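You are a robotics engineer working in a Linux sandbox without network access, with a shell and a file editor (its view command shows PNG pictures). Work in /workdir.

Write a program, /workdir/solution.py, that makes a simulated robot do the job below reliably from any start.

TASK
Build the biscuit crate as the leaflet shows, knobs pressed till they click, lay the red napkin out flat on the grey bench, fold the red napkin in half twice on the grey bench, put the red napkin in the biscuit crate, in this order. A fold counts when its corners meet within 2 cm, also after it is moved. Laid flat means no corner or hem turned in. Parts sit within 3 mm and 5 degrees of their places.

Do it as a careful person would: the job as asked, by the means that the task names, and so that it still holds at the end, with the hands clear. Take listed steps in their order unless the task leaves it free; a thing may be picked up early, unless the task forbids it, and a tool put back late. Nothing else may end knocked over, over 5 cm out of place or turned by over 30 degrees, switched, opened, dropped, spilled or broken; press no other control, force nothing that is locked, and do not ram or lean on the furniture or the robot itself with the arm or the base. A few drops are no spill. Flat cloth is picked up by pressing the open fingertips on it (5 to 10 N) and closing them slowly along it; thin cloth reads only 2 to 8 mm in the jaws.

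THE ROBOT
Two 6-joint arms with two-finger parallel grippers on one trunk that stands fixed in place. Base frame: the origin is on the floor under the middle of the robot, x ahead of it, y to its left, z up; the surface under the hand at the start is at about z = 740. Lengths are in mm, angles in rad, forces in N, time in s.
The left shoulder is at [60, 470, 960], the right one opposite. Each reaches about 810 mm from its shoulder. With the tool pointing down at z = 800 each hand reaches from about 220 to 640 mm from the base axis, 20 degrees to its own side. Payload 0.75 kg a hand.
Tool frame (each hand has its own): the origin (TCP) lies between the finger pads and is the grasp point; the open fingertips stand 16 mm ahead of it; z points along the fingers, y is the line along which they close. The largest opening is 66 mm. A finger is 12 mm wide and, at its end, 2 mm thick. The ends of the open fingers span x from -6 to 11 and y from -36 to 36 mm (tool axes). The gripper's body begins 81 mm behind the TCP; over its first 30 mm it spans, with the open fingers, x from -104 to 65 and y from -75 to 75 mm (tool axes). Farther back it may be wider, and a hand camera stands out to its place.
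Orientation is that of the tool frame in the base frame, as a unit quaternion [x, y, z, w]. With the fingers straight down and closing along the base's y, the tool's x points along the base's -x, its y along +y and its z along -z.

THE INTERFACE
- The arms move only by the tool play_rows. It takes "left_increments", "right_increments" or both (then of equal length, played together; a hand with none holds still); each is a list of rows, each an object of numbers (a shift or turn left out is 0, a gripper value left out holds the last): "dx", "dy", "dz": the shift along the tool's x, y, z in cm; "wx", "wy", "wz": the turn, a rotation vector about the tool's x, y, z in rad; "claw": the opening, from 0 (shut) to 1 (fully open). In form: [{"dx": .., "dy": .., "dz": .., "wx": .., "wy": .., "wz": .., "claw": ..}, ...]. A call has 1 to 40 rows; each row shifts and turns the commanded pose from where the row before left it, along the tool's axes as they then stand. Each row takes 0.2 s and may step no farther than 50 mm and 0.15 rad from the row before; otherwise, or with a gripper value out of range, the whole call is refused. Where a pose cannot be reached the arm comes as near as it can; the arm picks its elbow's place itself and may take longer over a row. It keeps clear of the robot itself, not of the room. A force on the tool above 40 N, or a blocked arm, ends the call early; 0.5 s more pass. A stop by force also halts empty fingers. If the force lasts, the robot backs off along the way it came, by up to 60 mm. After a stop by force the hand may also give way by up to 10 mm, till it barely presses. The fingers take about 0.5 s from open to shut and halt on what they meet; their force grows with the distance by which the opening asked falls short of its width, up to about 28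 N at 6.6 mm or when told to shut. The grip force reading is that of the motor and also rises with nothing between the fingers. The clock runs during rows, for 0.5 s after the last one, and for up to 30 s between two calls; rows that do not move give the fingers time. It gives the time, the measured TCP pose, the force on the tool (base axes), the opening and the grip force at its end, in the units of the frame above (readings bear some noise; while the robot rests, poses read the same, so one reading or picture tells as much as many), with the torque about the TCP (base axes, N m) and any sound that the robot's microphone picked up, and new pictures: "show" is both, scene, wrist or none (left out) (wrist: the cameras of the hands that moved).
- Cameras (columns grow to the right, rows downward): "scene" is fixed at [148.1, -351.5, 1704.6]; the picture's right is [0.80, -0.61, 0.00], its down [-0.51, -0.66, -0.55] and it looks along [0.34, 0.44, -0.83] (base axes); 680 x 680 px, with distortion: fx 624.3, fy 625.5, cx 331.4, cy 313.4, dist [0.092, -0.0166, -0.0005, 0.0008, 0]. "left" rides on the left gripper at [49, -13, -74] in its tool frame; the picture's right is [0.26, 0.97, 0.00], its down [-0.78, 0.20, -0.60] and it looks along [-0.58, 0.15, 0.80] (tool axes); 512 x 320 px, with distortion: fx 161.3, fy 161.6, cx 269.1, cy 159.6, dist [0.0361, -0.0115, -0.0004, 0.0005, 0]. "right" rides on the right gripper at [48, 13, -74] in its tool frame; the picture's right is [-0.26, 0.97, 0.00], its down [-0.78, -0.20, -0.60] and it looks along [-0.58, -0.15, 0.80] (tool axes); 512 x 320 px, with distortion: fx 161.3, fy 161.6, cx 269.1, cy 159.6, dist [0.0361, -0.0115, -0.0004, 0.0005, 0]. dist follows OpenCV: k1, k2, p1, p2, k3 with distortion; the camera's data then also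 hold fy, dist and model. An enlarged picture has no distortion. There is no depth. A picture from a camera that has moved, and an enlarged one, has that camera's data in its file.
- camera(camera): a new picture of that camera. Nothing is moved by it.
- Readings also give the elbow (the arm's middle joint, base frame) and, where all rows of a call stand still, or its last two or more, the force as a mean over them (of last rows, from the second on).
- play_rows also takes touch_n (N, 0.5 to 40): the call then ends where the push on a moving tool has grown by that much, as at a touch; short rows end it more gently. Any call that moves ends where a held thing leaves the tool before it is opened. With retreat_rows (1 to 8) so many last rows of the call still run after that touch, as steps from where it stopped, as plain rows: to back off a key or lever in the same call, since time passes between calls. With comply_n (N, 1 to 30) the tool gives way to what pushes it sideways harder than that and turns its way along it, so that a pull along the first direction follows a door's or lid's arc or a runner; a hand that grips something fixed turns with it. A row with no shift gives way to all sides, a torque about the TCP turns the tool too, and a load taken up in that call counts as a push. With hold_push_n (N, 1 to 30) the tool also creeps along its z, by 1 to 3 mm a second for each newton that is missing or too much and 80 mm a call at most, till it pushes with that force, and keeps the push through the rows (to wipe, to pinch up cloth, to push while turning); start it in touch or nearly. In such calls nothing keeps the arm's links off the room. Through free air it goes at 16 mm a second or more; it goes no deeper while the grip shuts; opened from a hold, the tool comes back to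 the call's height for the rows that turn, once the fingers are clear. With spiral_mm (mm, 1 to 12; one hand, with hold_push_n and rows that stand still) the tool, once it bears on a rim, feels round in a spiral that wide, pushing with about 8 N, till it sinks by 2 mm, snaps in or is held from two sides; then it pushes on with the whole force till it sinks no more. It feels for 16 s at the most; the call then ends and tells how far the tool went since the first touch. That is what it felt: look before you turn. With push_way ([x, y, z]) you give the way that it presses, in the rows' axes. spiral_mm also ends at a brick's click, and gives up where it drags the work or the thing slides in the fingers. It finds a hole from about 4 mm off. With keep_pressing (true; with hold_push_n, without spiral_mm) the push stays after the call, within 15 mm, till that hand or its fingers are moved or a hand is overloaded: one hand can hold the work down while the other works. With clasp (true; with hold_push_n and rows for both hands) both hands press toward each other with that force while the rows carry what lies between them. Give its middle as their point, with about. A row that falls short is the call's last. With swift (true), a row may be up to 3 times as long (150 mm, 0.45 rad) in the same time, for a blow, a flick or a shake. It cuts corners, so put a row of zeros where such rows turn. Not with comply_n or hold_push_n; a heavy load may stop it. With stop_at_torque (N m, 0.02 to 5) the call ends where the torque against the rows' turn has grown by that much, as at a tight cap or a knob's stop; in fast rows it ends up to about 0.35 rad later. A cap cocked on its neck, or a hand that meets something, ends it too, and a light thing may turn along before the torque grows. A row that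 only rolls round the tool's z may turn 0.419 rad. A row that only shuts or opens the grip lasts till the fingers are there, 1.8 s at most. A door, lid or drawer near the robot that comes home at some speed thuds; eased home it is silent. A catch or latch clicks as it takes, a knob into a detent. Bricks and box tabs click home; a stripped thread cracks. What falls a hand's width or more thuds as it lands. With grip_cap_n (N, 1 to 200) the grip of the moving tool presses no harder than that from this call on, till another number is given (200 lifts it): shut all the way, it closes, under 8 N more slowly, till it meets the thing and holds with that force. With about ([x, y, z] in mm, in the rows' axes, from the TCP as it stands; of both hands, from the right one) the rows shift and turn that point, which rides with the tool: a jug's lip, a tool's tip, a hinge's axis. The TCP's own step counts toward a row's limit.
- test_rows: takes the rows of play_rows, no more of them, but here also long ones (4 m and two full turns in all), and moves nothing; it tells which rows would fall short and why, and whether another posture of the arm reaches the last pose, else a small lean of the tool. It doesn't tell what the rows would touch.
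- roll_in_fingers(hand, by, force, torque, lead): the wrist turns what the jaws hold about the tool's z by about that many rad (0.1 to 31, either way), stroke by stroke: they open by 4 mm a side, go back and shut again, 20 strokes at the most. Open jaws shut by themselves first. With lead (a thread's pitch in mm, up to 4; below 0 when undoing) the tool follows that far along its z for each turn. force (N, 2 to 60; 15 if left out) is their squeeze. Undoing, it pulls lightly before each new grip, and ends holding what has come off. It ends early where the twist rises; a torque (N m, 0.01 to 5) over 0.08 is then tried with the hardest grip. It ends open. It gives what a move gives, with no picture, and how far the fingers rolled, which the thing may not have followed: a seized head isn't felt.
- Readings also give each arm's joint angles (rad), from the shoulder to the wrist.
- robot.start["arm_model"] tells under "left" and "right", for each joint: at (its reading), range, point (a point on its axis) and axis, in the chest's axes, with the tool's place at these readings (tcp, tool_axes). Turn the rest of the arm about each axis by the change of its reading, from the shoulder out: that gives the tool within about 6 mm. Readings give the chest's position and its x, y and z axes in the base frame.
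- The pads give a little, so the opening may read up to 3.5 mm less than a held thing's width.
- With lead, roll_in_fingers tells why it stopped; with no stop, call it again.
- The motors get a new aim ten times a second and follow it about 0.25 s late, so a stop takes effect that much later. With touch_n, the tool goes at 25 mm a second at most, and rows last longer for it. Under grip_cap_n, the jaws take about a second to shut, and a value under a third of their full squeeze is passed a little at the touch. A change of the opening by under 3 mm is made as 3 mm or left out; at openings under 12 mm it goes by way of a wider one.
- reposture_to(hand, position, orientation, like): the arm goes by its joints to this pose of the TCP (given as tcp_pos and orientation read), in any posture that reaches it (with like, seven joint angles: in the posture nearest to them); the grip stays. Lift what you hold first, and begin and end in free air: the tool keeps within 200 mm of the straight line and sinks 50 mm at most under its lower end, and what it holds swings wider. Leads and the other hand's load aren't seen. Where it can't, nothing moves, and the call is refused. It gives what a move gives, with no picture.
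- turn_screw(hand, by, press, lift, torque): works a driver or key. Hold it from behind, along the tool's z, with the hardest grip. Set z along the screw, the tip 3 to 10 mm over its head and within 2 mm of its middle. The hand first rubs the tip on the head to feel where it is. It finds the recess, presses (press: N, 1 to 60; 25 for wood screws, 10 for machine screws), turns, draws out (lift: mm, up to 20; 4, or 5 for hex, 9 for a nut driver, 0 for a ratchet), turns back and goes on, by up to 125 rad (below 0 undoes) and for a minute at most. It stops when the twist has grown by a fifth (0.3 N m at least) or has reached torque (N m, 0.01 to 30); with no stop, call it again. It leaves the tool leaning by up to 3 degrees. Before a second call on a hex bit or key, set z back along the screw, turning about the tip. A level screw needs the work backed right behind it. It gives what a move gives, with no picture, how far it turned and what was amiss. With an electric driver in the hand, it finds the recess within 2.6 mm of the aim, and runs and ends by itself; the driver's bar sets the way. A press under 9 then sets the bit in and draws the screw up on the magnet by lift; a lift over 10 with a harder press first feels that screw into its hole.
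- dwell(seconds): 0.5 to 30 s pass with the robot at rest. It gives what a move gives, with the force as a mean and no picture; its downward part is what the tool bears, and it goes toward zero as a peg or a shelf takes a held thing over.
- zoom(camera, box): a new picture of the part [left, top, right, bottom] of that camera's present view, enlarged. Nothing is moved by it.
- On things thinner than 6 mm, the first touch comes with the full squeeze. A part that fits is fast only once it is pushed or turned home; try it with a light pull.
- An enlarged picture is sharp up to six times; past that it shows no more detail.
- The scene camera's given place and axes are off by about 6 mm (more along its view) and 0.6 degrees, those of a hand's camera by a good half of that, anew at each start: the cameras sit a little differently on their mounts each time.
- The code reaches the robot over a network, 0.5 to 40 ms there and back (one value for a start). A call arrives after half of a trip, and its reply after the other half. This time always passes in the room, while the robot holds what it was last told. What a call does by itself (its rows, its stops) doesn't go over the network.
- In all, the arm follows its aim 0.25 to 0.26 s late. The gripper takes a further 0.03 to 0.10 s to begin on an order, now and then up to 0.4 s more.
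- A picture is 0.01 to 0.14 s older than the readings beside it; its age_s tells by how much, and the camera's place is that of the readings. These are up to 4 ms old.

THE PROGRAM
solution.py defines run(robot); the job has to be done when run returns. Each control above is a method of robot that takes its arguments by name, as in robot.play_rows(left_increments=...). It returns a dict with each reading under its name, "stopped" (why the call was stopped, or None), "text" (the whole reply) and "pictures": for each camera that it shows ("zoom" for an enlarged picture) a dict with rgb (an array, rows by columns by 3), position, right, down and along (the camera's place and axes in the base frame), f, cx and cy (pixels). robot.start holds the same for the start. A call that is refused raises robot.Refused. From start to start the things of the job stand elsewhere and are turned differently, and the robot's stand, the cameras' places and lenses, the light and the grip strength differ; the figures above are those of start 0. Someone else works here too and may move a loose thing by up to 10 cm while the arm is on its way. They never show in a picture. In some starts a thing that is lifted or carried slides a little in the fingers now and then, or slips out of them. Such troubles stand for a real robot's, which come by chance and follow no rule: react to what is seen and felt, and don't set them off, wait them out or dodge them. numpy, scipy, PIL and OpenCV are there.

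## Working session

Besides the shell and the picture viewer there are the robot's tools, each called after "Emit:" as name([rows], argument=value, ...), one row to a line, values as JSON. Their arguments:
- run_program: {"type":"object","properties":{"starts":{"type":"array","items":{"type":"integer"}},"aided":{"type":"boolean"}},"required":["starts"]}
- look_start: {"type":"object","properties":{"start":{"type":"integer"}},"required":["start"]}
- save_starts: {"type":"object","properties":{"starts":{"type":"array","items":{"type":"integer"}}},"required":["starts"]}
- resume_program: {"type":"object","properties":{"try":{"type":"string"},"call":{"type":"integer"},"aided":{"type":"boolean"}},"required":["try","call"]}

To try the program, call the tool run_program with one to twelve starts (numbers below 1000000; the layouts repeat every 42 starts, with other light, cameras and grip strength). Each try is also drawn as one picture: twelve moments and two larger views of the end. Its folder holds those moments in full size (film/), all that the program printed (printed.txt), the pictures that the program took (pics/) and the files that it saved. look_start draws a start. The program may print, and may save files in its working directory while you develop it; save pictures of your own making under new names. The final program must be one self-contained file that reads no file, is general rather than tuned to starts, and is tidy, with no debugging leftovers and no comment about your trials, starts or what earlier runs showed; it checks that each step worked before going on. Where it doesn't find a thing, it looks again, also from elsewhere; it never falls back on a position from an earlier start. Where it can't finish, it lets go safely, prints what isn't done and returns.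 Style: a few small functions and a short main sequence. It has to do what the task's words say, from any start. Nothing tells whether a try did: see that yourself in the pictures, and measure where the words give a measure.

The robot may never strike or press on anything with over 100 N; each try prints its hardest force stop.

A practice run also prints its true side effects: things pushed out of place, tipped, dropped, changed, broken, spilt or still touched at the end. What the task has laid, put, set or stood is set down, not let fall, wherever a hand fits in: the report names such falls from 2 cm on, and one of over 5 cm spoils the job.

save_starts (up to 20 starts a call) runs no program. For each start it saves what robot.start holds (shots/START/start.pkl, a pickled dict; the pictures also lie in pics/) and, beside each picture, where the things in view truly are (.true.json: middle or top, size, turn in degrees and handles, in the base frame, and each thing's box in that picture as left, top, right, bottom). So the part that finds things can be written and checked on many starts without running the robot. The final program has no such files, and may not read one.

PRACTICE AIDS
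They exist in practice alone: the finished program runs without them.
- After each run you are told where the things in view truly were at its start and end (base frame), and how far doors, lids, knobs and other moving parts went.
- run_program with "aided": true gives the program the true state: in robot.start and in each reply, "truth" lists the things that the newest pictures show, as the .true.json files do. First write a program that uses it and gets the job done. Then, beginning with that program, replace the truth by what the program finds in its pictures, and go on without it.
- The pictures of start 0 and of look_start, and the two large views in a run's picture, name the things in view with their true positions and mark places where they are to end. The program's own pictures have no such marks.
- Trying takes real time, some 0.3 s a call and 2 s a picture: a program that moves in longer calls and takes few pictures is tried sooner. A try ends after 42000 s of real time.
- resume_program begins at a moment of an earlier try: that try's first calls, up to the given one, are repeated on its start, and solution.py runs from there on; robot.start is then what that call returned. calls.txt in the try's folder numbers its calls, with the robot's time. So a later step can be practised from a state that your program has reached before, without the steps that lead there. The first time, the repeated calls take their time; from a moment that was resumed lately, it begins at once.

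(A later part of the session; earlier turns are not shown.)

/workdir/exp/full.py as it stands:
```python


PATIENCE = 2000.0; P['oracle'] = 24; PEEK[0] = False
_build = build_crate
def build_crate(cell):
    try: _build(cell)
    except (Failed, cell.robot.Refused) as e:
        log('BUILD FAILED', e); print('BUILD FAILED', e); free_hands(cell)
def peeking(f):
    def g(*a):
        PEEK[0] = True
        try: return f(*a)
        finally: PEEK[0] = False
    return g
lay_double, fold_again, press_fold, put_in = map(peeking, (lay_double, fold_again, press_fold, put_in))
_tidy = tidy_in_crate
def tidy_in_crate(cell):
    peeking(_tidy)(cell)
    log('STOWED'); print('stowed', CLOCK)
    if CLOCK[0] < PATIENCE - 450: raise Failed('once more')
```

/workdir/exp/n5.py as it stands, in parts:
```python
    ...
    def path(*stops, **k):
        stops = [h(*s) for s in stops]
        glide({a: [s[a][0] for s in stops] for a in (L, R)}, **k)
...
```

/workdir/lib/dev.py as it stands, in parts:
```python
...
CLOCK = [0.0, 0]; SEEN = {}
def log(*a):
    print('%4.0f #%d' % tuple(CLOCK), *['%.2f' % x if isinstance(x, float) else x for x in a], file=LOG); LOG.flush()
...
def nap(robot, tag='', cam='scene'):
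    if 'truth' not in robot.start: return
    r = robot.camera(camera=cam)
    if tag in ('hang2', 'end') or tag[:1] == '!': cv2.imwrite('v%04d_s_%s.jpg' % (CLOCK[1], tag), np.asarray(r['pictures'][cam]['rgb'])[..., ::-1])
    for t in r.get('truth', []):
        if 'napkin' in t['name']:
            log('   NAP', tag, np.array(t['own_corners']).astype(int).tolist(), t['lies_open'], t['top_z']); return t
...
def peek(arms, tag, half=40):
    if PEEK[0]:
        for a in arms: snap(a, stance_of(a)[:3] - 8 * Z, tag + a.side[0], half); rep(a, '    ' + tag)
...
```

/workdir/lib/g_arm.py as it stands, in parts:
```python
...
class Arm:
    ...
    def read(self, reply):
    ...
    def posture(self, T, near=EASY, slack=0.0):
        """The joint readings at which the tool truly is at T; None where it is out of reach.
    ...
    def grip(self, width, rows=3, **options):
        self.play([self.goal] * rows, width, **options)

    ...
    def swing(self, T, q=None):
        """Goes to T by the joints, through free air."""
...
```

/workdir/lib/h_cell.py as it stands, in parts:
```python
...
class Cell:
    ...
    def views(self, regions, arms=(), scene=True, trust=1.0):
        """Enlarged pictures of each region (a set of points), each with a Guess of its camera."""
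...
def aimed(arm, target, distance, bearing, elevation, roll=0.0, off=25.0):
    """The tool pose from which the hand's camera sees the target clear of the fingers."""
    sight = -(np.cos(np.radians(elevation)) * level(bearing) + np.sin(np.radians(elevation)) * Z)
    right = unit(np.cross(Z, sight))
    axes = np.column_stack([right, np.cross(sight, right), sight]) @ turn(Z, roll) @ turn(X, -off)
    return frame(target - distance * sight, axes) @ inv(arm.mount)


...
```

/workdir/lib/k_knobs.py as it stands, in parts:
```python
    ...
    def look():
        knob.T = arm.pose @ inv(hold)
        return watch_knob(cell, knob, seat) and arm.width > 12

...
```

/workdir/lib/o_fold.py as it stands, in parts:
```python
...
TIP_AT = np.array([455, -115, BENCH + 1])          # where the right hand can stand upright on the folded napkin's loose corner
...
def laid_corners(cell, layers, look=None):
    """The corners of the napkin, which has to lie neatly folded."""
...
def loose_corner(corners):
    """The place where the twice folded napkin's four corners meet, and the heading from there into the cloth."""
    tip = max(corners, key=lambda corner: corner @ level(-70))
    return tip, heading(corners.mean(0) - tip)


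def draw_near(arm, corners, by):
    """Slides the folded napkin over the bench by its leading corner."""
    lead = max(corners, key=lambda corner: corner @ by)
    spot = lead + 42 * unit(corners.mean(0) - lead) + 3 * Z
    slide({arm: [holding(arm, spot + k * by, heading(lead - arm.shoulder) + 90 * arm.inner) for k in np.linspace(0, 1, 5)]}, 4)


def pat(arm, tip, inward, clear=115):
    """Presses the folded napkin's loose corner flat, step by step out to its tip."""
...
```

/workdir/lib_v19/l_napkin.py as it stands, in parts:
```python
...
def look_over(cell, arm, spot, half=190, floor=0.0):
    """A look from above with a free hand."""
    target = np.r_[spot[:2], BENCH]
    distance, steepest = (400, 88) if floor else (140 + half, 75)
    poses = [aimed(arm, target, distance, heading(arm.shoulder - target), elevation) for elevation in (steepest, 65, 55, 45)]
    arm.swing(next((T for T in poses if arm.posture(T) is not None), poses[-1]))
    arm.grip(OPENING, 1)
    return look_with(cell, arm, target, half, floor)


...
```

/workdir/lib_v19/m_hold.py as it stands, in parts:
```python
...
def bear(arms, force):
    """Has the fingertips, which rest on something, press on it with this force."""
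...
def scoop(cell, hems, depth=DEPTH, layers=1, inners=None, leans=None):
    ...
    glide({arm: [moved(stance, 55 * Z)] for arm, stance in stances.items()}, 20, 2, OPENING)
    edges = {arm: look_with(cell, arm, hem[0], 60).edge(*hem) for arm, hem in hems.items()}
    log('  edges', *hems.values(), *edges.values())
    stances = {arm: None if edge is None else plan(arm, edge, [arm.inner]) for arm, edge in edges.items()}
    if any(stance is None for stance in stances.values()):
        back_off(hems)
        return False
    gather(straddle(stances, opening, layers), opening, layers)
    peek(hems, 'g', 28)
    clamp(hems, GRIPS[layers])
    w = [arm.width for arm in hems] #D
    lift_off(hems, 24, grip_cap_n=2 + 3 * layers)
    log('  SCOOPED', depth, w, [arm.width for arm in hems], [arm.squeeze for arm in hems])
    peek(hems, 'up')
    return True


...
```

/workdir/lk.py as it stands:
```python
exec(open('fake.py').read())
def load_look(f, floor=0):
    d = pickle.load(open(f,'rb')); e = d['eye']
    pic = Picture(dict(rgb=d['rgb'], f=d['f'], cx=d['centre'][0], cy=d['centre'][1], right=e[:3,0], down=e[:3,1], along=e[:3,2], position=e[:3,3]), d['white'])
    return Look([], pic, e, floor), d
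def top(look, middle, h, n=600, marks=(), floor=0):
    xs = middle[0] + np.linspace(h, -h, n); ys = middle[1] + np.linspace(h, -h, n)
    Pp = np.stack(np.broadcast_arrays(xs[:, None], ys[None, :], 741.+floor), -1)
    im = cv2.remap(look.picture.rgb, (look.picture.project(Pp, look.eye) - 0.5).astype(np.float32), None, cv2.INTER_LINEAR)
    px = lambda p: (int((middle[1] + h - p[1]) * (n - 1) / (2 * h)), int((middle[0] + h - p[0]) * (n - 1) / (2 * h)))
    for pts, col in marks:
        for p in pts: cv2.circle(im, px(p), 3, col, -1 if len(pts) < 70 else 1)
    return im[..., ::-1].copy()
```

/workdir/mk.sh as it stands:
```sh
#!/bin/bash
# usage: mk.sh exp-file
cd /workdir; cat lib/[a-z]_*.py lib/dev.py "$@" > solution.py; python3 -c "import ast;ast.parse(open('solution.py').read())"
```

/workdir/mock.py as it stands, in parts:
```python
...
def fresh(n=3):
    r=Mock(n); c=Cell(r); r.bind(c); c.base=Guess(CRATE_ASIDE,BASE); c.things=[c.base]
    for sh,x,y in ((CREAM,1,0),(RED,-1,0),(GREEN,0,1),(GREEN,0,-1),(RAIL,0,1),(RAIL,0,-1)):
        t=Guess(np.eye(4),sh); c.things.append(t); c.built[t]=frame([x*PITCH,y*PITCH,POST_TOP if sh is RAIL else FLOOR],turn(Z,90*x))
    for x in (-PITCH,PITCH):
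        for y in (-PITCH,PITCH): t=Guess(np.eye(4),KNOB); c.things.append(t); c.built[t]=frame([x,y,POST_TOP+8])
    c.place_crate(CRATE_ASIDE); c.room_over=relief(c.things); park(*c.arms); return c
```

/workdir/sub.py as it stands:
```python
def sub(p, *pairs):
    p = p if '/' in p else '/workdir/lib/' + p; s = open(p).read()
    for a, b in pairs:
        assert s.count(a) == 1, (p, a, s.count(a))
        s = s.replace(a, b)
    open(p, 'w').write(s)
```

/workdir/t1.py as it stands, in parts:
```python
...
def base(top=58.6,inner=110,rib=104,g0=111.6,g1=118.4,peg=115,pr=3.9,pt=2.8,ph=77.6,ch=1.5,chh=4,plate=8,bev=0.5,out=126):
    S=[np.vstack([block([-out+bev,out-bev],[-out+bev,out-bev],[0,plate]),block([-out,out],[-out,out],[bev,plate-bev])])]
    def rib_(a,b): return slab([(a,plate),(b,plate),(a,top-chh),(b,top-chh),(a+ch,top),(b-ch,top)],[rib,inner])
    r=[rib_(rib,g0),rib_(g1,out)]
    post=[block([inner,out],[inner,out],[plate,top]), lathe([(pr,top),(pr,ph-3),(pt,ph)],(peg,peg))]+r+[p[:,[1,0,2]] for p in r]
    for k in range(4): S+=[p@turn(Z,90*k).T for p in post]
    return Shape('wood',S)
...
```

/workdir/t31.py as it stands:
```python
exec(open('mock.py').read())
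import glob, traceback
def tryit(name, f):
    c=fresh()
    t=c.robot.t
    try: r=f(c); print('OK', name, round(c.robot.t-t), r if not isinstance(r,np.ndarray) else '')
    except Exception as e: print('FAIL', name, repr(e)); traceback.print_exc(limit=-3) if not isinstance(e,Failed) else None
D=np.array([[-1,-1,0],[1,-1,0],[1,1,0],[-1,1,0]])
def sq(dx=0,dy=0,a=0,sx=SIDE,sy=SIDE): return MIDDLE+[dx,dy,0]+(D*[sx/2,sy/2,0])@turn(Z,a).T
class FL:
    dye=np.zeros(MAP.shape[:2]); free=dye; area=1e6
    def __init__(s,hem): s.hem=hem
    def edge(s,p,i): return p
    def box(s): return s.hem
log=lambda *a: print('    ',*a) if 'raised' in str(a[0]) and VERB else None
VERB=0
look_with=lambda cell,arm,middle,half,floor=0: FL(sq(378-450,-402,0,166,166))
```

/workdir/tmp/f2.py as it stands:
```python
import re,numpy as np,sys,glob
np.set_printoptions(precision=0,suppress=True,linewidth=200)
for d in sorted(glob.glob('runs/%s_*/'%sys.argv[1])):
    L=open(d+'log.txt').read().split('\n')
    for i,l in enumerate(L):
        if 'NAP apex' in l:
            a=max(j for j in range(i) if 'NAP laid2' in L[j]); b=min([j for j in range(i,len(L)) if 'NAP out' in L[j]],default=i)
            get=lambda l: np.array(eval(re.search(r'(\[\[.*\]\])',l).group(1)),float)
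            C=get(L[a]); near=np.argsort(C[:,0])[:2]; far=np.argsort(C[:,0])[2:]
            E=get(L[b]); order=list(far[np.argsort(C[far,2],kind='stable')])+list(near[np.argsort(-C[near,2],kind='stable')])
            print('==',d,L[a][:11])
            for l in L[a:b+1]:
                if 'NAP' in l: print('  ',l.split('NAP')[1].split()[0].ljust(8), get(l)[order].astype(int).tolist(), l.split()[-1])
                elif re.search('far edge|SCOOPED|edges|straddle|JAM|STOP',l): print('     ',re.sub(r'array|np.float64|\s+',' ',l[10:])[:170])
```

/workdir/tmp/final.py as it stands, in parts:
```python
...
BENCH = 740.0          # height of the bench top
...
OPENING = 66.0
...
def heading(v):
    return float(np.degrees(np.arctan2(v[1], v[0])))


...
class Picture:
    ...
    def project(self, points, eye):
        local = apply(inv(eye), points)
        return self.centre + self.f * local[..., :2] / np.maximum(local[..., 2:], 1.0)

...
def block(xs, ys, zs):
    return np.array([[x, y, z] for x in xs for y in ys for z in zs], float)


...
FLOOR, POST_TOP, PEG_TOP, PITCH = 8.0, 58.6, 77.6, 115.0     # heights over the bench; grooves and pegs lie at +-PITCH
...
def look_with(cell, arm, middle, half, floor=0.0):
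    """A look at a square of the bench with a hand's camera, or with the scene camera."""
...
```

```bash
cd /workdir && cat > tmp/t60.py <<'E'
import sys; sys.path.insert(0,'/workdir')
exec(open('mock.py').read())
c=fresh(); L,R=c.arms
arm=L
for dist,bearing,el,off in ((560,90,55,23),(580,90,52,22),(600,90,50,22),(560,90,50,22),(540,90,55,23),(600,95,52,22)):
    out=[]
    for x in (400,450,500,540):
        for y in (-100,-50,0,50,100):
            target=np.array([x,y,740.])
            T=aimed(arm,target,dist,bearing,el,0,off)
            out.append('.' if arm.posture(T) is None else 'x')
        out.append(' ')
    C=target+block([-200,200],[-200,200],[0])
    print(dist,bearing,el,off,''.join(out),arm.camera.first.project(C,T@arm.mount).round().astype(int).tolist())
import glob
d=pickle.load(open(sorted(glob.glob('runs/158_start78/v*look.pkl'))[-1],'rb')); print(d['rgb'].shape,d['f'])
E
python3 tmp/t60.py
```

```text
560 90 55 23 xxxxx xxxxx ..xxx .....  [[222, 133], [176, 8], [316, 133], [362, 8]]
580 90 52 22 xxxxx xxxxx .xxxx .....  [[224, 133], [181, 19], [314, 133], [358, 19]]
600 90 50 22 xxxxx xxxxx .xxxx .....  [[225, 131], [184, 24], [313, 131], [354, 24]]
560 90 50 22 xxxxx xxxxx xxxxx ...xx  [[223, 133], [175, 17], [315, 133], [363, 17]]
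540 90 55 23 xxxxx xxxxx ..xxx .....  [[221, 134], [171, 3], [317, 134], [368, 3]]
600 95 52 22 xxxxx xxxxx xxxxx ...xx  [[220, 129], [190, 14], [309, 134], [357, 32]]
(680, 680, 3) 714.9
```

```bash
cd /workdir && cat > tmp/e.py <<'E'
import sys; sys.path.insert(0,'/workdir')
from sub import sub
sub('lib/l_napkin.py',
("""    arm.swing(next((T for T in poses if arm.posture(T) is not None), poses[-1]))
""","""    poses[:0] = [aimed(arm, target, 570, 90, 50, off=22.5)] * (half > 250 and arm is cell.left)
    arm.swing(next((T for T in poses if arm.posture(T) is not None), poses[-1]))
"""))
E
python3 tmp/e.py; python3 tmp/f2.py 158 2>&1 | head -120
```

```text
== runs/158_start47/ 1651 #1163 
   laid2    [[620, -84, 743], [618, -79, 748], [293, -77, 742], [286, -77, 741]] 748.00
       edges ( ([285.2, 63.3, 741. ]), -1.5998469455135607) ( ([282.5, -38.5, 741. ]), -1.5998469455135607) [285.7 63.3 741. ] [282. -38.5 741. ]
       straddle [0.2 0.6 0.1 1.6] [-0.9 0.5 0.1 1.3]
       STOP play_rows stopped in row 15 (left hand): the held thing left the tool; the commanded pose is now the measured one
       STOP play_rows stopped in row 1 (right hand): the held thing left the tool; the commanded pose is now the measured one
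       STOP play_rows stopped in row 1 (left hand): the held thing left the tool; the commanded pose is now the measured one
       SCOOPED 48 [2.3, 4.3] [2.3, 4.3] [32.7, 6.3]
   scooped  [[604, -81, 744], [601, -76, 749], [318, -75, 766], [328, -75, 757]] 787.00
   apex     [[603, -81, 744], [601, -76, 748], [520, -77, 787], [532, -76, 779]] 813.00
       far edge [623.8 53.3 741. ] [610.3 53.7 741. ]
       far edge [622.2 -47.5 741. ] [603.7 -47. 741. ]
   down     [[603, -83, 744], [600, -78, 749], [545, -76, 754], [554, -76, 744]] 782.00
   out      [[603, -83, 743], [601, -78, 746], [595, -86, 758], [587, -83, 762]] 762.00
== runs/158_start56/ 1464 #1052 
   laid2    [[628, -104, 741], [626, -104, 743], [295, -85, 745], [294, -88, 741]] 747.00
       edges ( ([289.4, 63.7, 741. ]), -2.427158906670937) ( ([286.6, -33.9, 741. ]), -2.427158906670937) [289.9 63.7 741. ] [286.1 -33.9 741. ]
       straddle [0.8 0.5 0.2 1.4] [-0. 0.3 -0.2 0.9]
       STOP play_rows stopped in row 15 (left hand): the held thing left the tool; the commanded pose is now the measured one
       STOP play_rows stopped in row 1 (right hand): the held thing left the tool; the commanded pose is now the measured one
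       STOP play_rows stopped in row 5 (right hand): the held thing left the tool; the commanded pose is now the measured one
       SCOOPED 48 [4.2, 2.7] [4.2, 2.7] [8.2, 1.1]
   scooped  [[618, -101, 741], [615, -101, 743], [328, -80, 783], [324, -78, 765]] 794.00
   apex     [[618, -101, 741], [615, -101, 743], [524, -90, 809], [522, -88, 790]] 818.00
       far edge [629.1 50.8 741. ] [616.6 51.3 741. ]
       far edge [624.2 -49.7 741. ] [611.7 -49.2 741. ]
   down     [[619, -104, 741], [616, -105, 743], [560, -94, 770], [561, -90, 753]] 783.00
   out      [[618, -106, 741], [615, -106, 742], [626, -100, 750], [605, -100, 758]] 762.00
== runs/158_start68/ 1295 #938  
   laid2    [[642, -82, 741], [635, -81, 748], [303, -78, 745], [304, -78, 741]] 748.00
       edges ( ([284.5, 59.4, 741. ]), 0.028715051689374667) ( ([285.5, -38.9, 741. ]), 0.028715051689374667) [285. 59.4 741. ] [286. -38.9 741. ]
       straddle [0.4 0.8 0. 1.4] [ 0.3 0.8 -0. 1.6]
       JAM left 8.60
       STOP play_rows stopped in row 1 (left hand): the force on the tool passed its limit at 52 N (the readings are from after the stop); the commanded pose is now the mea
       STOP play_rows stopped in row 2 (left hand): the held thing left the tool; the commanded pose is now the measured one
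       SCOOPED 48 [2.4, 3.5] [2.2, 3.5] [24.7, 5.3]
   scooped  [[629, -79, 741], [619, -80, 748], [332, -73, 765], [329, -74, 758]] 791.00
   apex     [[629, -79, 741], [619, -80, 748], [540, -72, 784], [538, -72, 778]] 818.00
       far edge [623.7 61.6 741. ] [607.2 61.5 741. ]
       far edge [624.7 -40.7 741. ] [611.2 -40.7 741. ]
   down     [[629, -80, 741], [619, -80, 749], [574, -70, 749], [573, -70, 745]] 786.00
   out      [[629, -80, 741], [621, -81, 744], [636, -75, 750], [628, -75, 759]] 761.00
== runs/158_start68/ 2010 #1344 
   laid2    [[643, -86, 741], [639, -84, 742], [307, -71, 749], [312, -71, 747]] 749.00
       edges ( ([287.4, 64.8, 741. ]), -1.605663074854791) ( ([287.4, -33.2, 741. ]), -1.605663074854791) [288.9 64.7 741. ] [286.9 -33.2 741. ]
       straddle [ 0.6 0.6 -0.1 1.3] [ 0.3 0.7 -0.1 1.4]
       JAM left 9.50
       JAM right 7.80
       STOP play_rows stopped in row 4 (right hand): the held thing left the tool; the commanded pose is now the measured one
       SCOOPED 48 [11.6, 7.8] [12.7, 2.4] [7.5, 24.6]
   scooped  [[632, -82, 741], [627, -80, 742], [353, -72, 796], [350, -59, 783]] 798.00
   apex     [[632, -82, 741], [627, -80, 742], [541, -78, 817], [544, -67, 803]] 820.00
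       far edge [626.3 57.8 741. ] [614.9 58.1 741. ]
       far edge [623.3 -45.2 741. ] [613.8 -44.9 741. ]
   down     [[639, -81, 741], [635, -78, 742], [576, -78, 780], [584, -68, 767]] 786.00
   out      [[638, -81, 741], [634, -79, 742], [653, -70, 741], [622, -78, 743]] 770.00
== runs/158_start71/  956 #749  
   laid2    [[598, -102, 741], [599, -101, 741], [269, -80, 744], [270, -83, 741]] 749.00
       edges ( ([289.3, 65.4, 741. ]), -3.713808249209952) ( ([282.4, -33.9, 741. ]), -3.713808249209952) [289.8 65.3 741. ] [280.9 -33.8 741. ]
       straddle [1.2 0.7 0.1 1.3] [0.9 0.4 0.1 1.3]
       JAM left 9.10
       STOP play_rows stopped in row 2 (left hand): the force on the tool passed its limit at 69 N (the readings are from after the stop); the commanded pose is now the mea
       STOP play_rows stopped in row 6 (right hand): the held thing left the tool; the commanded pose is now the measured one
       SCOOPED 48 [2.5, 2.5] [2.5, 2.8] [15.6, 1.5]
   scooped  [[584, -102, 741], [588, -100, 741], [306, -75, 800], [308, -74, 776]] 800.00
   apex     [[585, -102, 741], [588, -100, 741], [513, -89, 824], [508, -85, 801]] 824.00
       far edge [624. 43.1 741. ] [612.5 43.9 741. ]
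       far edge [618.1 -55.2 741. ] [604.7 -54.3 741. ]
   down     [[593, -99, 741], [596, -98, 741], [544, -96, 783], [547, -88, 762]] 784.00
   out      [[610, -99, 744], [610, -95, 741], [616, -106, 752], [580, -93, 760]] 769.00
== runs/158_start71/ 1535 #1063 
   laid2    [[602, -102, 741], [606, -97, 743], [278, -90, 752], [274, -87, 741]] 752.00
       edges ( ([286.7, 54.8, 741. ]), -1.5154612270614662) ( ([282.3, -40.8, 741. ]), -1.5154612270614662) [288.2 54.8 741. ] [283.8 -40.8 741. ]
       straddle [ 1.5 0.3 -0.3 0.9] [ 0.9 0.6 -0.2 1.3]
       STOP play_rows stopped in row 1 (right hand): the force on the tool passed its limit at 49 N (the readings are from after the stop); the commanded pose is now the me
       SCOOPED 48 [3.6, 5.5] [3.5, 5.2] [3.9, 7.5]
   scooped  [[588, -102, 741], [592, -97, 742], [299, -78, 783], [299, -79, 764]] 783.00
   apex     [[588, -102, 741], [591, -97, 743], [499, -85, 804], [500, -85, 787]] 808.00
       far edge [623.4 47.4 741. ] [609.9 47.8 741. ]
       far edge [622.9 -51.3 741. ] [604.4 -50.8 741. ]
   down     [[587, -102, 741], [591, -98, 743], [533, -87, 770], [535, -87, 756]] 777.00
   out      [[590, -104, 741], [594, -100, 742], [597, -95, 744], [585, -97, 750]] 758.00
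== runs/158_start74/ 1202 #879  
   laid2    [[616, -92, 750], [619, -92, 752], [286, -65, 744], [285, -63, 741]] 752.00
       edges ( ([294.1, 82.5, 741. ]), -4.863549537997228) ( ([286.4, -17.8, 741. ]), -4.863549537997228) [293.6 82.5 741. ] [287.9 -17.9 741. ]
       straddle [ 1.1 0.5 -0.2 1.1] [1.1 0.9 0.2 1.9]
       STOP play_rows stopped in row 15 (right hand): the held thing left the tool; the commanded pose is now the measured one
       STOP play_rows stopped in row 1 (left hand): the held thing left the tool; the commanded pose is now the measured one
       SCOOPED 48 [3.2, 4.7] [2.9, 4.7] [12.8, 7.2]
   scooped  [[596, -92, 750], [590, -99, 750], [319, -56, 788], [309, -55, 767]] 797.00
   apex     [[596, -92, 750], [589, -99, 750], [518, -79, 804], [515, -79, 783]] 815.00
       far edge [631.6 53.8 741. ] [612.2 55.4 741. ]
       far edge [626. -46.7 741. ] [601.6 -44.6 741. ]
   down     [[596, -92, 750], [589, -99, 749], [540, -82, 766], [537, -77, 750]] 779.00
   out      [[597, -94, 746], [590, -100, 747], [611, -84, 748], [599, -88, 746]] 762.00
== runs/158_start78/ 1086 #841  
   laid2    [[626, -91, 741], [629, -90, 741], [298, -70, 742], [295, -71, 741]] 745.00
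       edges ( ([290.5, 73.7, 741. ]), -3.33662622137904) ( ([287.7, -25.1, 741. ]), -3.33662622137904) [291. 73.6 741. ] [288.2 -25.2 741. ]
       straddle [ 0.5 0.5 -0. 1.4] [0.1 0.7 0.4 1.8]
       STOP play_rows stopped in row 1 (right hand): the force on the tool passed its limit at 50 N (the readings are from after the stop); the commanded pose is now the me
       SCOOPED 48 [4.3, 4.3] [4.1, 4.3] [9.6, 5.8]
   scooped  [[612, -85, 741], [616, -84, 741], [324, -67, 778], [318, -62, 774]] 780.00
   apex     [[612, -85, 741], [616, -84, 741], [520, -82, 792], [515, -76, 787]] 806.00
       far edge [628.5 56. 741. ] [613. 56.9 741. ]
       far edge [623.5 -46.7 741. ] [610. -45.9 741. ]
   down     [[612, -86, 741], [616, -85, 741], [554, -84, 758], [551, -77, 752]] 775.00
   out      [[614, -87, 742], [618, -86, 741], [613, -86, 745], [612, -86, 752]] 760.00
== runs/158_start78/ 1964 #1336 
   laid2    [[625, -88, 741], [627, -87, 741], [299, -73, 751], [301, -70, 748]] 752.00
       edges ( ([288.7, 71.7, 741. ]), -2.837870842034891) ( ([288.2, -26.3, 741. ]), -2.837870842034891) [288.2 71.7 741. ] [287.7 -26.3 741. ]
       straddle [ 0.7 0.2 -0.1 1. ] [0.3 0.8 0.1 1.5]
       JAM left 6.50
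       STOP play_rows stopped in row 1 (right hand): the force on the tool passed its limit at 44 N (the readings are from after the stop); the commanded pose is now the me
       JAM right 9.60
       STOP play_rows stopped in row 1 (right hand): the force on the tool passed its limit at 59 N (the readings are from after the stop); the commanded pose is now the me
       STOP play_rows stopped in row 1 (right hand): the force on the tool passed its limit at 47 N (the readings are from after the stop); the commanded pose is now the me
       SCOOPED 48 [4.6, 6.5] [4.8, 3.4] [7.4, 12.0]
   scooped  [[612, -86, 741], [614, -84, 741], [323, -59, 798], [311, -54, 770]] 798.00
   apex     [[612, -86, 741], [614, -84, 741], [515, -75, 814], [507, -68, 788]] 814.00
       far edge [625.5 56.5 741. ] [613. 57.2 741. ]
```

```bash
cd /workdir && for d in runs/158_*; do echo "== $d"; grep -E "CHECKPOINT (room|flat|once|twice)|RETRY|FAILED|STOWED|NAP (patted|stroked|in |laid4)" $d/log.txt | sed -E 's/ +/ /g; s/(True|False) [0-9.]+$//' | cut -c1-120; done
```

```text
== runs/158_start45
 837 #739 CHECKPOINT room
1037 #841 CHECKPOINT flat
1085 #869 CHECKPOINT once
1275 #982 RETRY stow_napkin the napkin is not folded twice
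1884 #1300 CHECKPOINT flat
1931 #1328 CHECKPOINT once
2120 #1441 RETRY stow_napkin the napkin is not folded twice
2120 #1441 FAILED the napkin is not folded twice
== runs/158_start47
 901 #781 CHECKPOINT room
1566 #1112 CHECKPOINT flat
1611 #1140 CHECKPOINT once
1704 #1203 NAP laid4 [[601, -78, 746], [603, -83, 743], [587, -83, 762], [595, -86, 758]] 0.26 762.00
1704 #1203 RETRY stow_napkin the napkin is not neatly folded
2043 #1367 RETRY stow_napkin the napkin is not laid flat
2043 #1367 FAILED the napkin is not laid flat
== runs/158_start50
== runs/158_start53
 165 #208 RETRY <lambda> the left arm cannot reach [517. 57. 852.]
 333 #410 RETRY <lambda> the left arm cannot reach [517. 28. 844.]
 354 #433 RETRY <lambda> a side or a rail has fallen over
 371 #454 RETRY <lambda> a side or a rail has fallen over
 371 #454 BUILD FAILED a side or a rail has fallen over
 407 #490 RETRY make_room the crate is not to be seen
 443 #523 CHECKPOINT room
2151 #1470 RETRY stow_napkin the napkin is not laid flat
2151 #1470 FAILED the napkin is not laid flat
== runs/158_start56
 751 #680 CHECKPOINT room
1364 #991 CHECKPOINT flat
1408 #1019 CHECKPOINT once
1514 #1091 NAP laid4 [[618, -106, 741], [605, -100, 758], [626, -100, 750], [615, -106, 742]] 0.26 762.00
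1534 #1102 NAP laid4 [[447, -141, 741], [434, -134, 758], [455, -136, 750], [443, -141, 742]] 0.26 761.00
1555 #1114 NAP patted [[445, -143, 741], [436, -137, 755], [455, -140, 745], [442, -143, 742]] 0.26 761.00
1555 #1114 CHECKPOINT twice
1584 #1136 NAP laid4 [[445, -143, 741], [436, -137, 755], [455, -140, 745], [442, -143, 742]] 0.26 761.00
1608 #1149 NAP laid4 [[367, -398, 741], [363, -388, 755], [377, -400, 745], [364, -396, 742]] 0.27 761.00
1630 #1161 NAP laid4 [[369, -606, 741], [365, -596, 755], [379, -608, 745], [367, -604, 742]] 0.26 761.00
1679 #1188 NAP in [[713, -455, 753], [684, -428, 769], [708, -435, 769], [703, -449, 763]] 0.26 783.00
1701 #1200 NAP patted [[714, -459, 751], [683, -429, 768], [710, -438, 760], [705, -452, 756]] 0.26 777.00
1704 #1205 NAP stroked [[714, -459, 751], [683, -429, 768], [710, -438, 760], [705, -452, 756]] 0.26 777.00
1704 #1205 RETRY stow_napkin the napkin does not lie folded in the crate
1713 #1214 RETRY stow_napkin the right arm cannot reach [ 639. -334. 770.]
2055 #1390 RETRY stow_napkin the napkin is not laid flat
2055 #1390 FAILED the napkin is not laid flat
== runs/158_start61
 705 #631 CHECKPOINT room
1253 #914 CHECKPOINT flat
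1300 #943 CHECKPOINT once
1304 #947 RETRY stow_napkin the napkin is not neatly folded
2142 #1356 RETRY stow_napkin the napkin is not laid flat
2142 #1356 FAILED the napkin is not laid flat
== runs/158_start64
 754 #650 CHECKPOINT room
2017 #1299 RETRY stow_napkin the napkin is not laid flat
2017 #1299 FAILED the napkin is not laid flat
== runs/158_start68
 718 #632 CHECKPOINT room
1066 #807 CHECKPOINT flat
1206 #887 CHECKPOINT flat
1252 #915 CHECKPOINT once
1354 #980 NAP laid4 [[629, -80, 741], [628, -75, 759], [636, -75, 750], [621, -81, 744]] 0.26 761.00
1379 #993 NAP laid4 [[450, -146, 741], [445, -141, 759], [458, -144, 751], [442, -145, 744]] 0.26 762.00
1400 #1005 NAP patted [[448, -148, 741], [447, -145, 752], [457, -146, 747], [440, -147, 743]] 0.27 762.00
1400 #1005 CHECKPOINT twice
1436 #1029 NAP laid4 [[448, -148, 741], [447, -145, 752], [457, -146, 747], [440, -147, 743]] 0.27 762.00
1460 #1042 NAP laid4 [[377, -403, 741], [377, -400, 754], [385, -406, 747], [370, -398, 743]] 0.27 762.00
1481 #1054 NAP laid4 [[372, -606, 738], [372, -603, 754], [380, -608, 746], [365, -600, 743]] 0.27 762.00
1497 #1066 NAP laid4 [[378, -609, 738], [378, -607, 753], [386, -612, 746], [371, -604, 743]] 0.27 762.00
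1548 #1093 NAP in [[723, -446, 759], [696, -420, 767], [724, -431, 760], [711, -441, 757]] 0.25 774.00
1570 #1105 NAP patted [[742, -457, 751], [716, -434, 763], [743, -440, 757], [730, -451, 754]] 0.25 772.00
1574 #1110 NAP stroked [[742, -457, 751], [716, -434, 763], [743, -440, 757], [730, -451, 754]] 0.25 772.00
1574 #1110 RETRY stow_napkin the napkin does not lie folded in the crate
1919 #1293 CHECKPOINT flat
1968 #1321 CHECKPOINT once
2076 #1388 NAP laid4 [[653, -70, 741], [622, -78, 743], [638, -81, 741], [634, -79, 742]] 0.27 770.00
2076 #1388 RETRY stow_napkin the napkin is not neatly folded
2076 #1388 FAILED the napkin is not neatly folded
== runs/158_start71
 605 #559 CHECKPOINT room
 856 #688 CHECKPOINT flat
 899 #716 CHECKPOINT once
1010 #788 NAP laid4 [[610, -95, 741], [610, -99, 744], [616, -106, 752], [580, -93, 760]] 0.25 769.00
1010 #788 RETRY stow_napkin the napkin is not neatly folded
1434 #1002 CHECKPOINT flat
1479 #1030 CHECKPOINT once
1581 #1100 NAP laid4 [[585, -97, 750], [590, -104, 741], [594, -100, 742], [597, -95, 744]] 0.27 758.00
1600 #1111 NAP laid4 [[414, -154, 750], [418, -162, 741], [423, -159, 742], [428, -156, 744]] 0.27 758.00
1617 #1122 NAP laid4 [[392, -122, 750], [394, -130, 741], [399, -129, 742], [405, -126, 744]] 0.27 758.00
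1638 #1134 NAP patted [[390, -125, 750], [393, -132, 741], [398, -131, 742], [402, -130, 743]] 0.27 758.00
1638 #1134 CHECKPOINT twice
1668 #1156 NAP laid4 [[390, -125, 750], [393, -132, 741], [398, -131, 742], [402, -130, 743]] 0.27 758.00
1693 #1169 NAP laid4 [[349, -382, 751], [351, -389, 741], [356, -389, 742], [361, -389, 743]] 0.27 758.00
1714 #1181 NAP laid4 [[346, -601, 751], [348, -608, 737], [353, -609, 742], [357, -609, 743]] 0.27 758.00
1764 #1208 NAP in [[537, -287, 751], [687, -454, 758], [684, -451, 759], [690, -430, 768]] 0.26 826.00
1786 #1220 NAP patted [[537, -287, 751], [692, -454, 751], [691, -453, 754], [700, -432, 760]] 0.26 826.00
1789 #1225 NAP stroked [[537, -287, 751], [692, -454, 751], [691, -453, 754], [700, -432, 760]] 0.26 826.00
1789 #1225 RETRY stow_napkin the napkin does not lie folded in the crate
2131 #1400 RETRY stow_napkin the napkin is not laid flat
2131 #1400 FAILED the napkin is not laid flat
== runs/158_start74
 668 #600 CHECKPOINT room
1125 #832 CHECKPOINT flat
1169 #860 CHECKPOINT once
1249 #916 NAP laid4 [[590, -100, 747], [597, -94, 746], [599, -88, 746], [611, -84, 748]] 0.26 762.00
1249 #916 RETRY stow_napkin the napkin is not neatly folded
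1745 #1168 CHECKPOINT flat
1789 #1196 CHECKPOINT once
1794 #1200 RETRY stow_napkin the napkin is not neatly folded
2059 #1328 RETRY stow_napkin the napkin is not laid flat
2059 #1328 FAILED the napkin is not laid flat
== runs/158_start78
 762 #670 CHECKPOINT room
1010 #794 CHECKPOINT flat
1053 #822 CHECKPOINT once
1135 #877 NAP laid4 [[613, -86, 745], [614, -87, 742], [618, -86, 741], [612, -86, 752]] 0.26 760.00
1154 #888 NAP laid4 [[449, -135, 745], [449, -135, 742], [453, -135, 741], [446, -135, 752]] 0.26 761.00
1175 #900 NAP patted [[449, -136, 742], [449, -136, 741], [453, -135, 741], [446, -136, 750]] 0.26 761.00
1175 #900 CHECKPOINT twice
1205 #922 NAP laid4 [[449, -136, 742], [449, -136, 741], [453, -135, 741], [446, -136, 750]] 0.26 761.00
1229 #935 NAP laid4 [[371, -391, 743], [371, -392, 742], [375, -393, 741], [369, -390, 750]] 0.26 760.00
1250 #947 NAP laid4 [[370, -610, 742], [371, -610, 738], [374, -612, 736], [369, -610, 749]] 0.27 760.00
1295 #974 NAP in [[713, -444, 757], [720, -452, 752], [724, -460, 751], [710, -442, 760]] 0.25 776.00
1317 #986 NAP patted [[716, -446, 753], [722, -454, 752], [725, -463, 751], [713, -444, 758]] 0.25 777.00
1320 #991 NAP stroked [[716, -446, 753], [722, -454, 752], [725, -463, 751], [713, -444, 758]] 0.25 777.00
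1320 #991 STOWED
1320 #991 RETRY stow_napkin once more
1886 #1289 CHECKPOINT flat
1930 #1317 CHECKPOINT once
2021 #1380 NAP laid4 [[628, -82, 748], [612, -83, 758], [633, -81, 741], [632, -83, 741]] 0.26 764.00
2021 #1380 RETRY stow_napkin the napkin is not neatly folded
2021 #1380 FAILED the napkin is not neatly folded
== runs/158_start83
 968 #846 CHECKPOINT room
1232 #981 CHECKPOINT flat
1277 #1009 CHECKPOINT once
1368 #1072 NAP laid4 [[611, -81, 754], [622, -81, 755], [610, -74, 745], [614, -73, 746]] 0.26 759.00
1392 #1085 NAP laid4 [[436, -129, 754], [446, -131, 755], [439, -122, 745], [444, -121, 746]] 0.27 758.00
1413 #1097 NAP patted [[434, -134, 747], [445, -136, 746], [437, -125, 743], [442, -125, 743]] 0.27 758.00
1413 #1097 CHECKPOINT twice
1446 #1121 NAP laid4 [[434, -134, 747], [445, -136, 746], [437, -125, 743], [442, -125, 743]] 0.27 758.00
1471 #1134 NAP laid4 [[371, -389, 748], [381, -395, 747], [378, -382, 743], [383, -384, 743]] 0.27 758.00
1492 #1146 NAP laid4 [[361, -553, 749], [370, -559, 747], [368, -546, 743], [373, -548, 743]] 0.27 758.00
1537 #1173 NAP in [[696, -432, 765], [713, -429, 765], [709, -428, 756], [714, -433, 757]] 0.24 794.00
1558 #1185 NAP patted [[696, -435, 757], [714, -429, 762], [711, -429, 753], [715, -433, 756]] 0.24 794.00
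1562 #1190 NAP stroked [[696, -435, 757], [714, -429, 762], [711, -429, 753], [715, -433, 756]] 0.24 794.00
1562 #1190 STOWED
```

```bash
cd /workdir && cat > tmp/e.py <<'E'
import sys; sys.path.insert(0,'/workdir')
from sub import sub
sub('lib/m_hold.py',
("""    peek(hems, 'g', 28)
""","""    peek(hems, 'g', 28)
    if layers > 1:
        bear(hems, 6)
"""))
sub('exp/full.py',
("PATIENCE = 2000.0","PATIENCE = 2300.0"),
("lay_double, fold_again, press_fold, put_in = ","""def extra(cell, middle, floor, tag):
    arm = cell.right; target = np.r_[middle[:2], BENCH]
    for el in (88, 62):
        T = aimed(arm, target, 400, heading(arm.shoulder - target), el)
        if arm.posture(T) is None: log('extra: no reach', el); continue
        arm.swing(T); arm.grip(OPENING, 1)
        if floor: look_with(cell, arm, target, 140, floor)
        picture, eye = cell.views([target + block([-90, 90], [-90, 90], [0])], [arm], False)[0]
        t = nap(cell.robot, 'extra', 'right')
        pickle.dump(dict(rgb=picture.rgb, f=picture.f, centre=picture.centre, eye=eye.T, white=picture.white, middle=target, half=110, floor=floor, base=cell.base.T, truth=t), open('x%04d_%s%d.pkl' % (CLOCK[1], tag, el), 'wb'))
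def press_fold(cell):
    corners = laid_corners(cell, 4)
    for _ in range(3):
        if np.linalg.norm(TIP_AT - loose_corner(corners)[0]) > 50:
            draw_near(cell.right, corners, TIP_AT - loose_corner(corners)[0])
            corners = laid_corners(cell, 4)
    pat(cell.right, *loose_corner(corners))
    extra(cell, corners.mean(0), 0, 'bench')
lay_double, fold_again, press_fold, put_in = """),
("""    peeking(_tidy)(cell)
""","""    try: peeking(_tidy)(cell)
    finally: extra(cell, cell.base.T[:3, 3], FLOOR + 3, 'crate')
"""),
("P['oracle'] = 24","P['oracle'] = 27"))
E
python3 tmp/e.py; grep -n "cannot reach" -B12 runs/158_start56/log.txt | tail -20 | cut -c1-200; cat exp/d_f5.py; ls runs | tail -8
```

```text
517-1679 #1187    crate in look 0.78
518-1679 #1188    NAP in [[713, -455, 753], [684, -428, 769], [708, -435, 769], [703, -449, 763]] 0.26 783.00
519-1679 #1188       gaps in [43, 26, 15, 25, 29, 16]
520-1679 #1188 NEAT 4 [-17.5   2.3   2.8  23.8] squares 16 regular 14 [ 5.5  6.2  7.   7.7 10.  15.5]
521-1701 #1200    NAP patted [[714, -459, 751], [683, -429, 768], [710, -438, 760], [705, -452, 756]] 0.26 777.00
522-1701 #1200       gaps patted [46, 23, 12, 30, 34, 15]
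523-1704 #1204    crate in look 0.80
524-1704 #1205    NAP stroked [[714, -459, 751], [683, -429, 768], [710, -438, 760], [705, -452, 756]] 0.26 777.00
525-1704 #1205       gaps stroked [46, 23, 12, 30, 34, 15]
526-1704 #1205 NEAT 4 [-14.8   0.1  10.6  21.7] squares 16 regular 13 [ 5.6  6.6  7.3  9.8 14.6 15.8]
527-1704 #1205 RETRY stow_napkin the napkin does not lie folded in the crate
528-1713 #1214    crate in look 0.82
529:1713 #1214 RETRY stow_napkin the right arm cannot reach [ 639. -334.  770.]
PEEK[0] = True
arm = cell.right; arm.inner = 1
take_by_faces(cell, np.array(P.get('tip', [367., -610, 741])))
gaps(cell.robot, 'hang')
inward = lambda: heading(cell.base.T[:, 0]) + P.get('way', 135)
route = lambda *stops: {arm: [holding(arm, cell.base.T[:3, 3] + along * level(inward()) + (FLOOR + up) * Z, inward()) for along, up in stops]}
if P.get('flip'): arm.inner = -1
if P.get('trace'): watch_from(cell, 100)
glide(route((70, 337), (85, 232)), 14, 3)

for stops in P['lay']:
    glide(route(*stops), 8, 2)
    if P.get('trace'): trace(cell, 'way')
gaps(cell.robot, 'laid', cam='right')
peek([arm], 'laid', 70)
roll_out([arm], inward() + 180, *P['roll'], 180)
look = look_in_crate(cell)
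gaps(cell.robot, 'in', 4, 'right'); neat(look, 4)
if P.get('pat', 1):
    tip = apply(cell.base.T, np.clip(apply(inv(cell.base.T), look.box()[1]), -84, 84)) + FLOOR * Z
    arm.inner = 1
    pat(arm, tip, heading(cell.base.T[:, 0]) + 135, 180)
    look = look_in_crate(cell); neat(look, 4)
158_start78
158_start83
159_start78
160_start78
161_start78
162_start78
163_start78
164_start78
```

```bash
cd /workdir && cp -r lib lib_v20 && ./mk.sh exp/full.py && python3 t41.py 2>&1 | tail -5
```

```text
OK ('over', 1) 69 [1]
OK ('over', 2) 68 [1]
OK ('over', 3) 68 [1]
OK ('over', 4) 68 [1]
OK ('over', 5) 68 [1]
```

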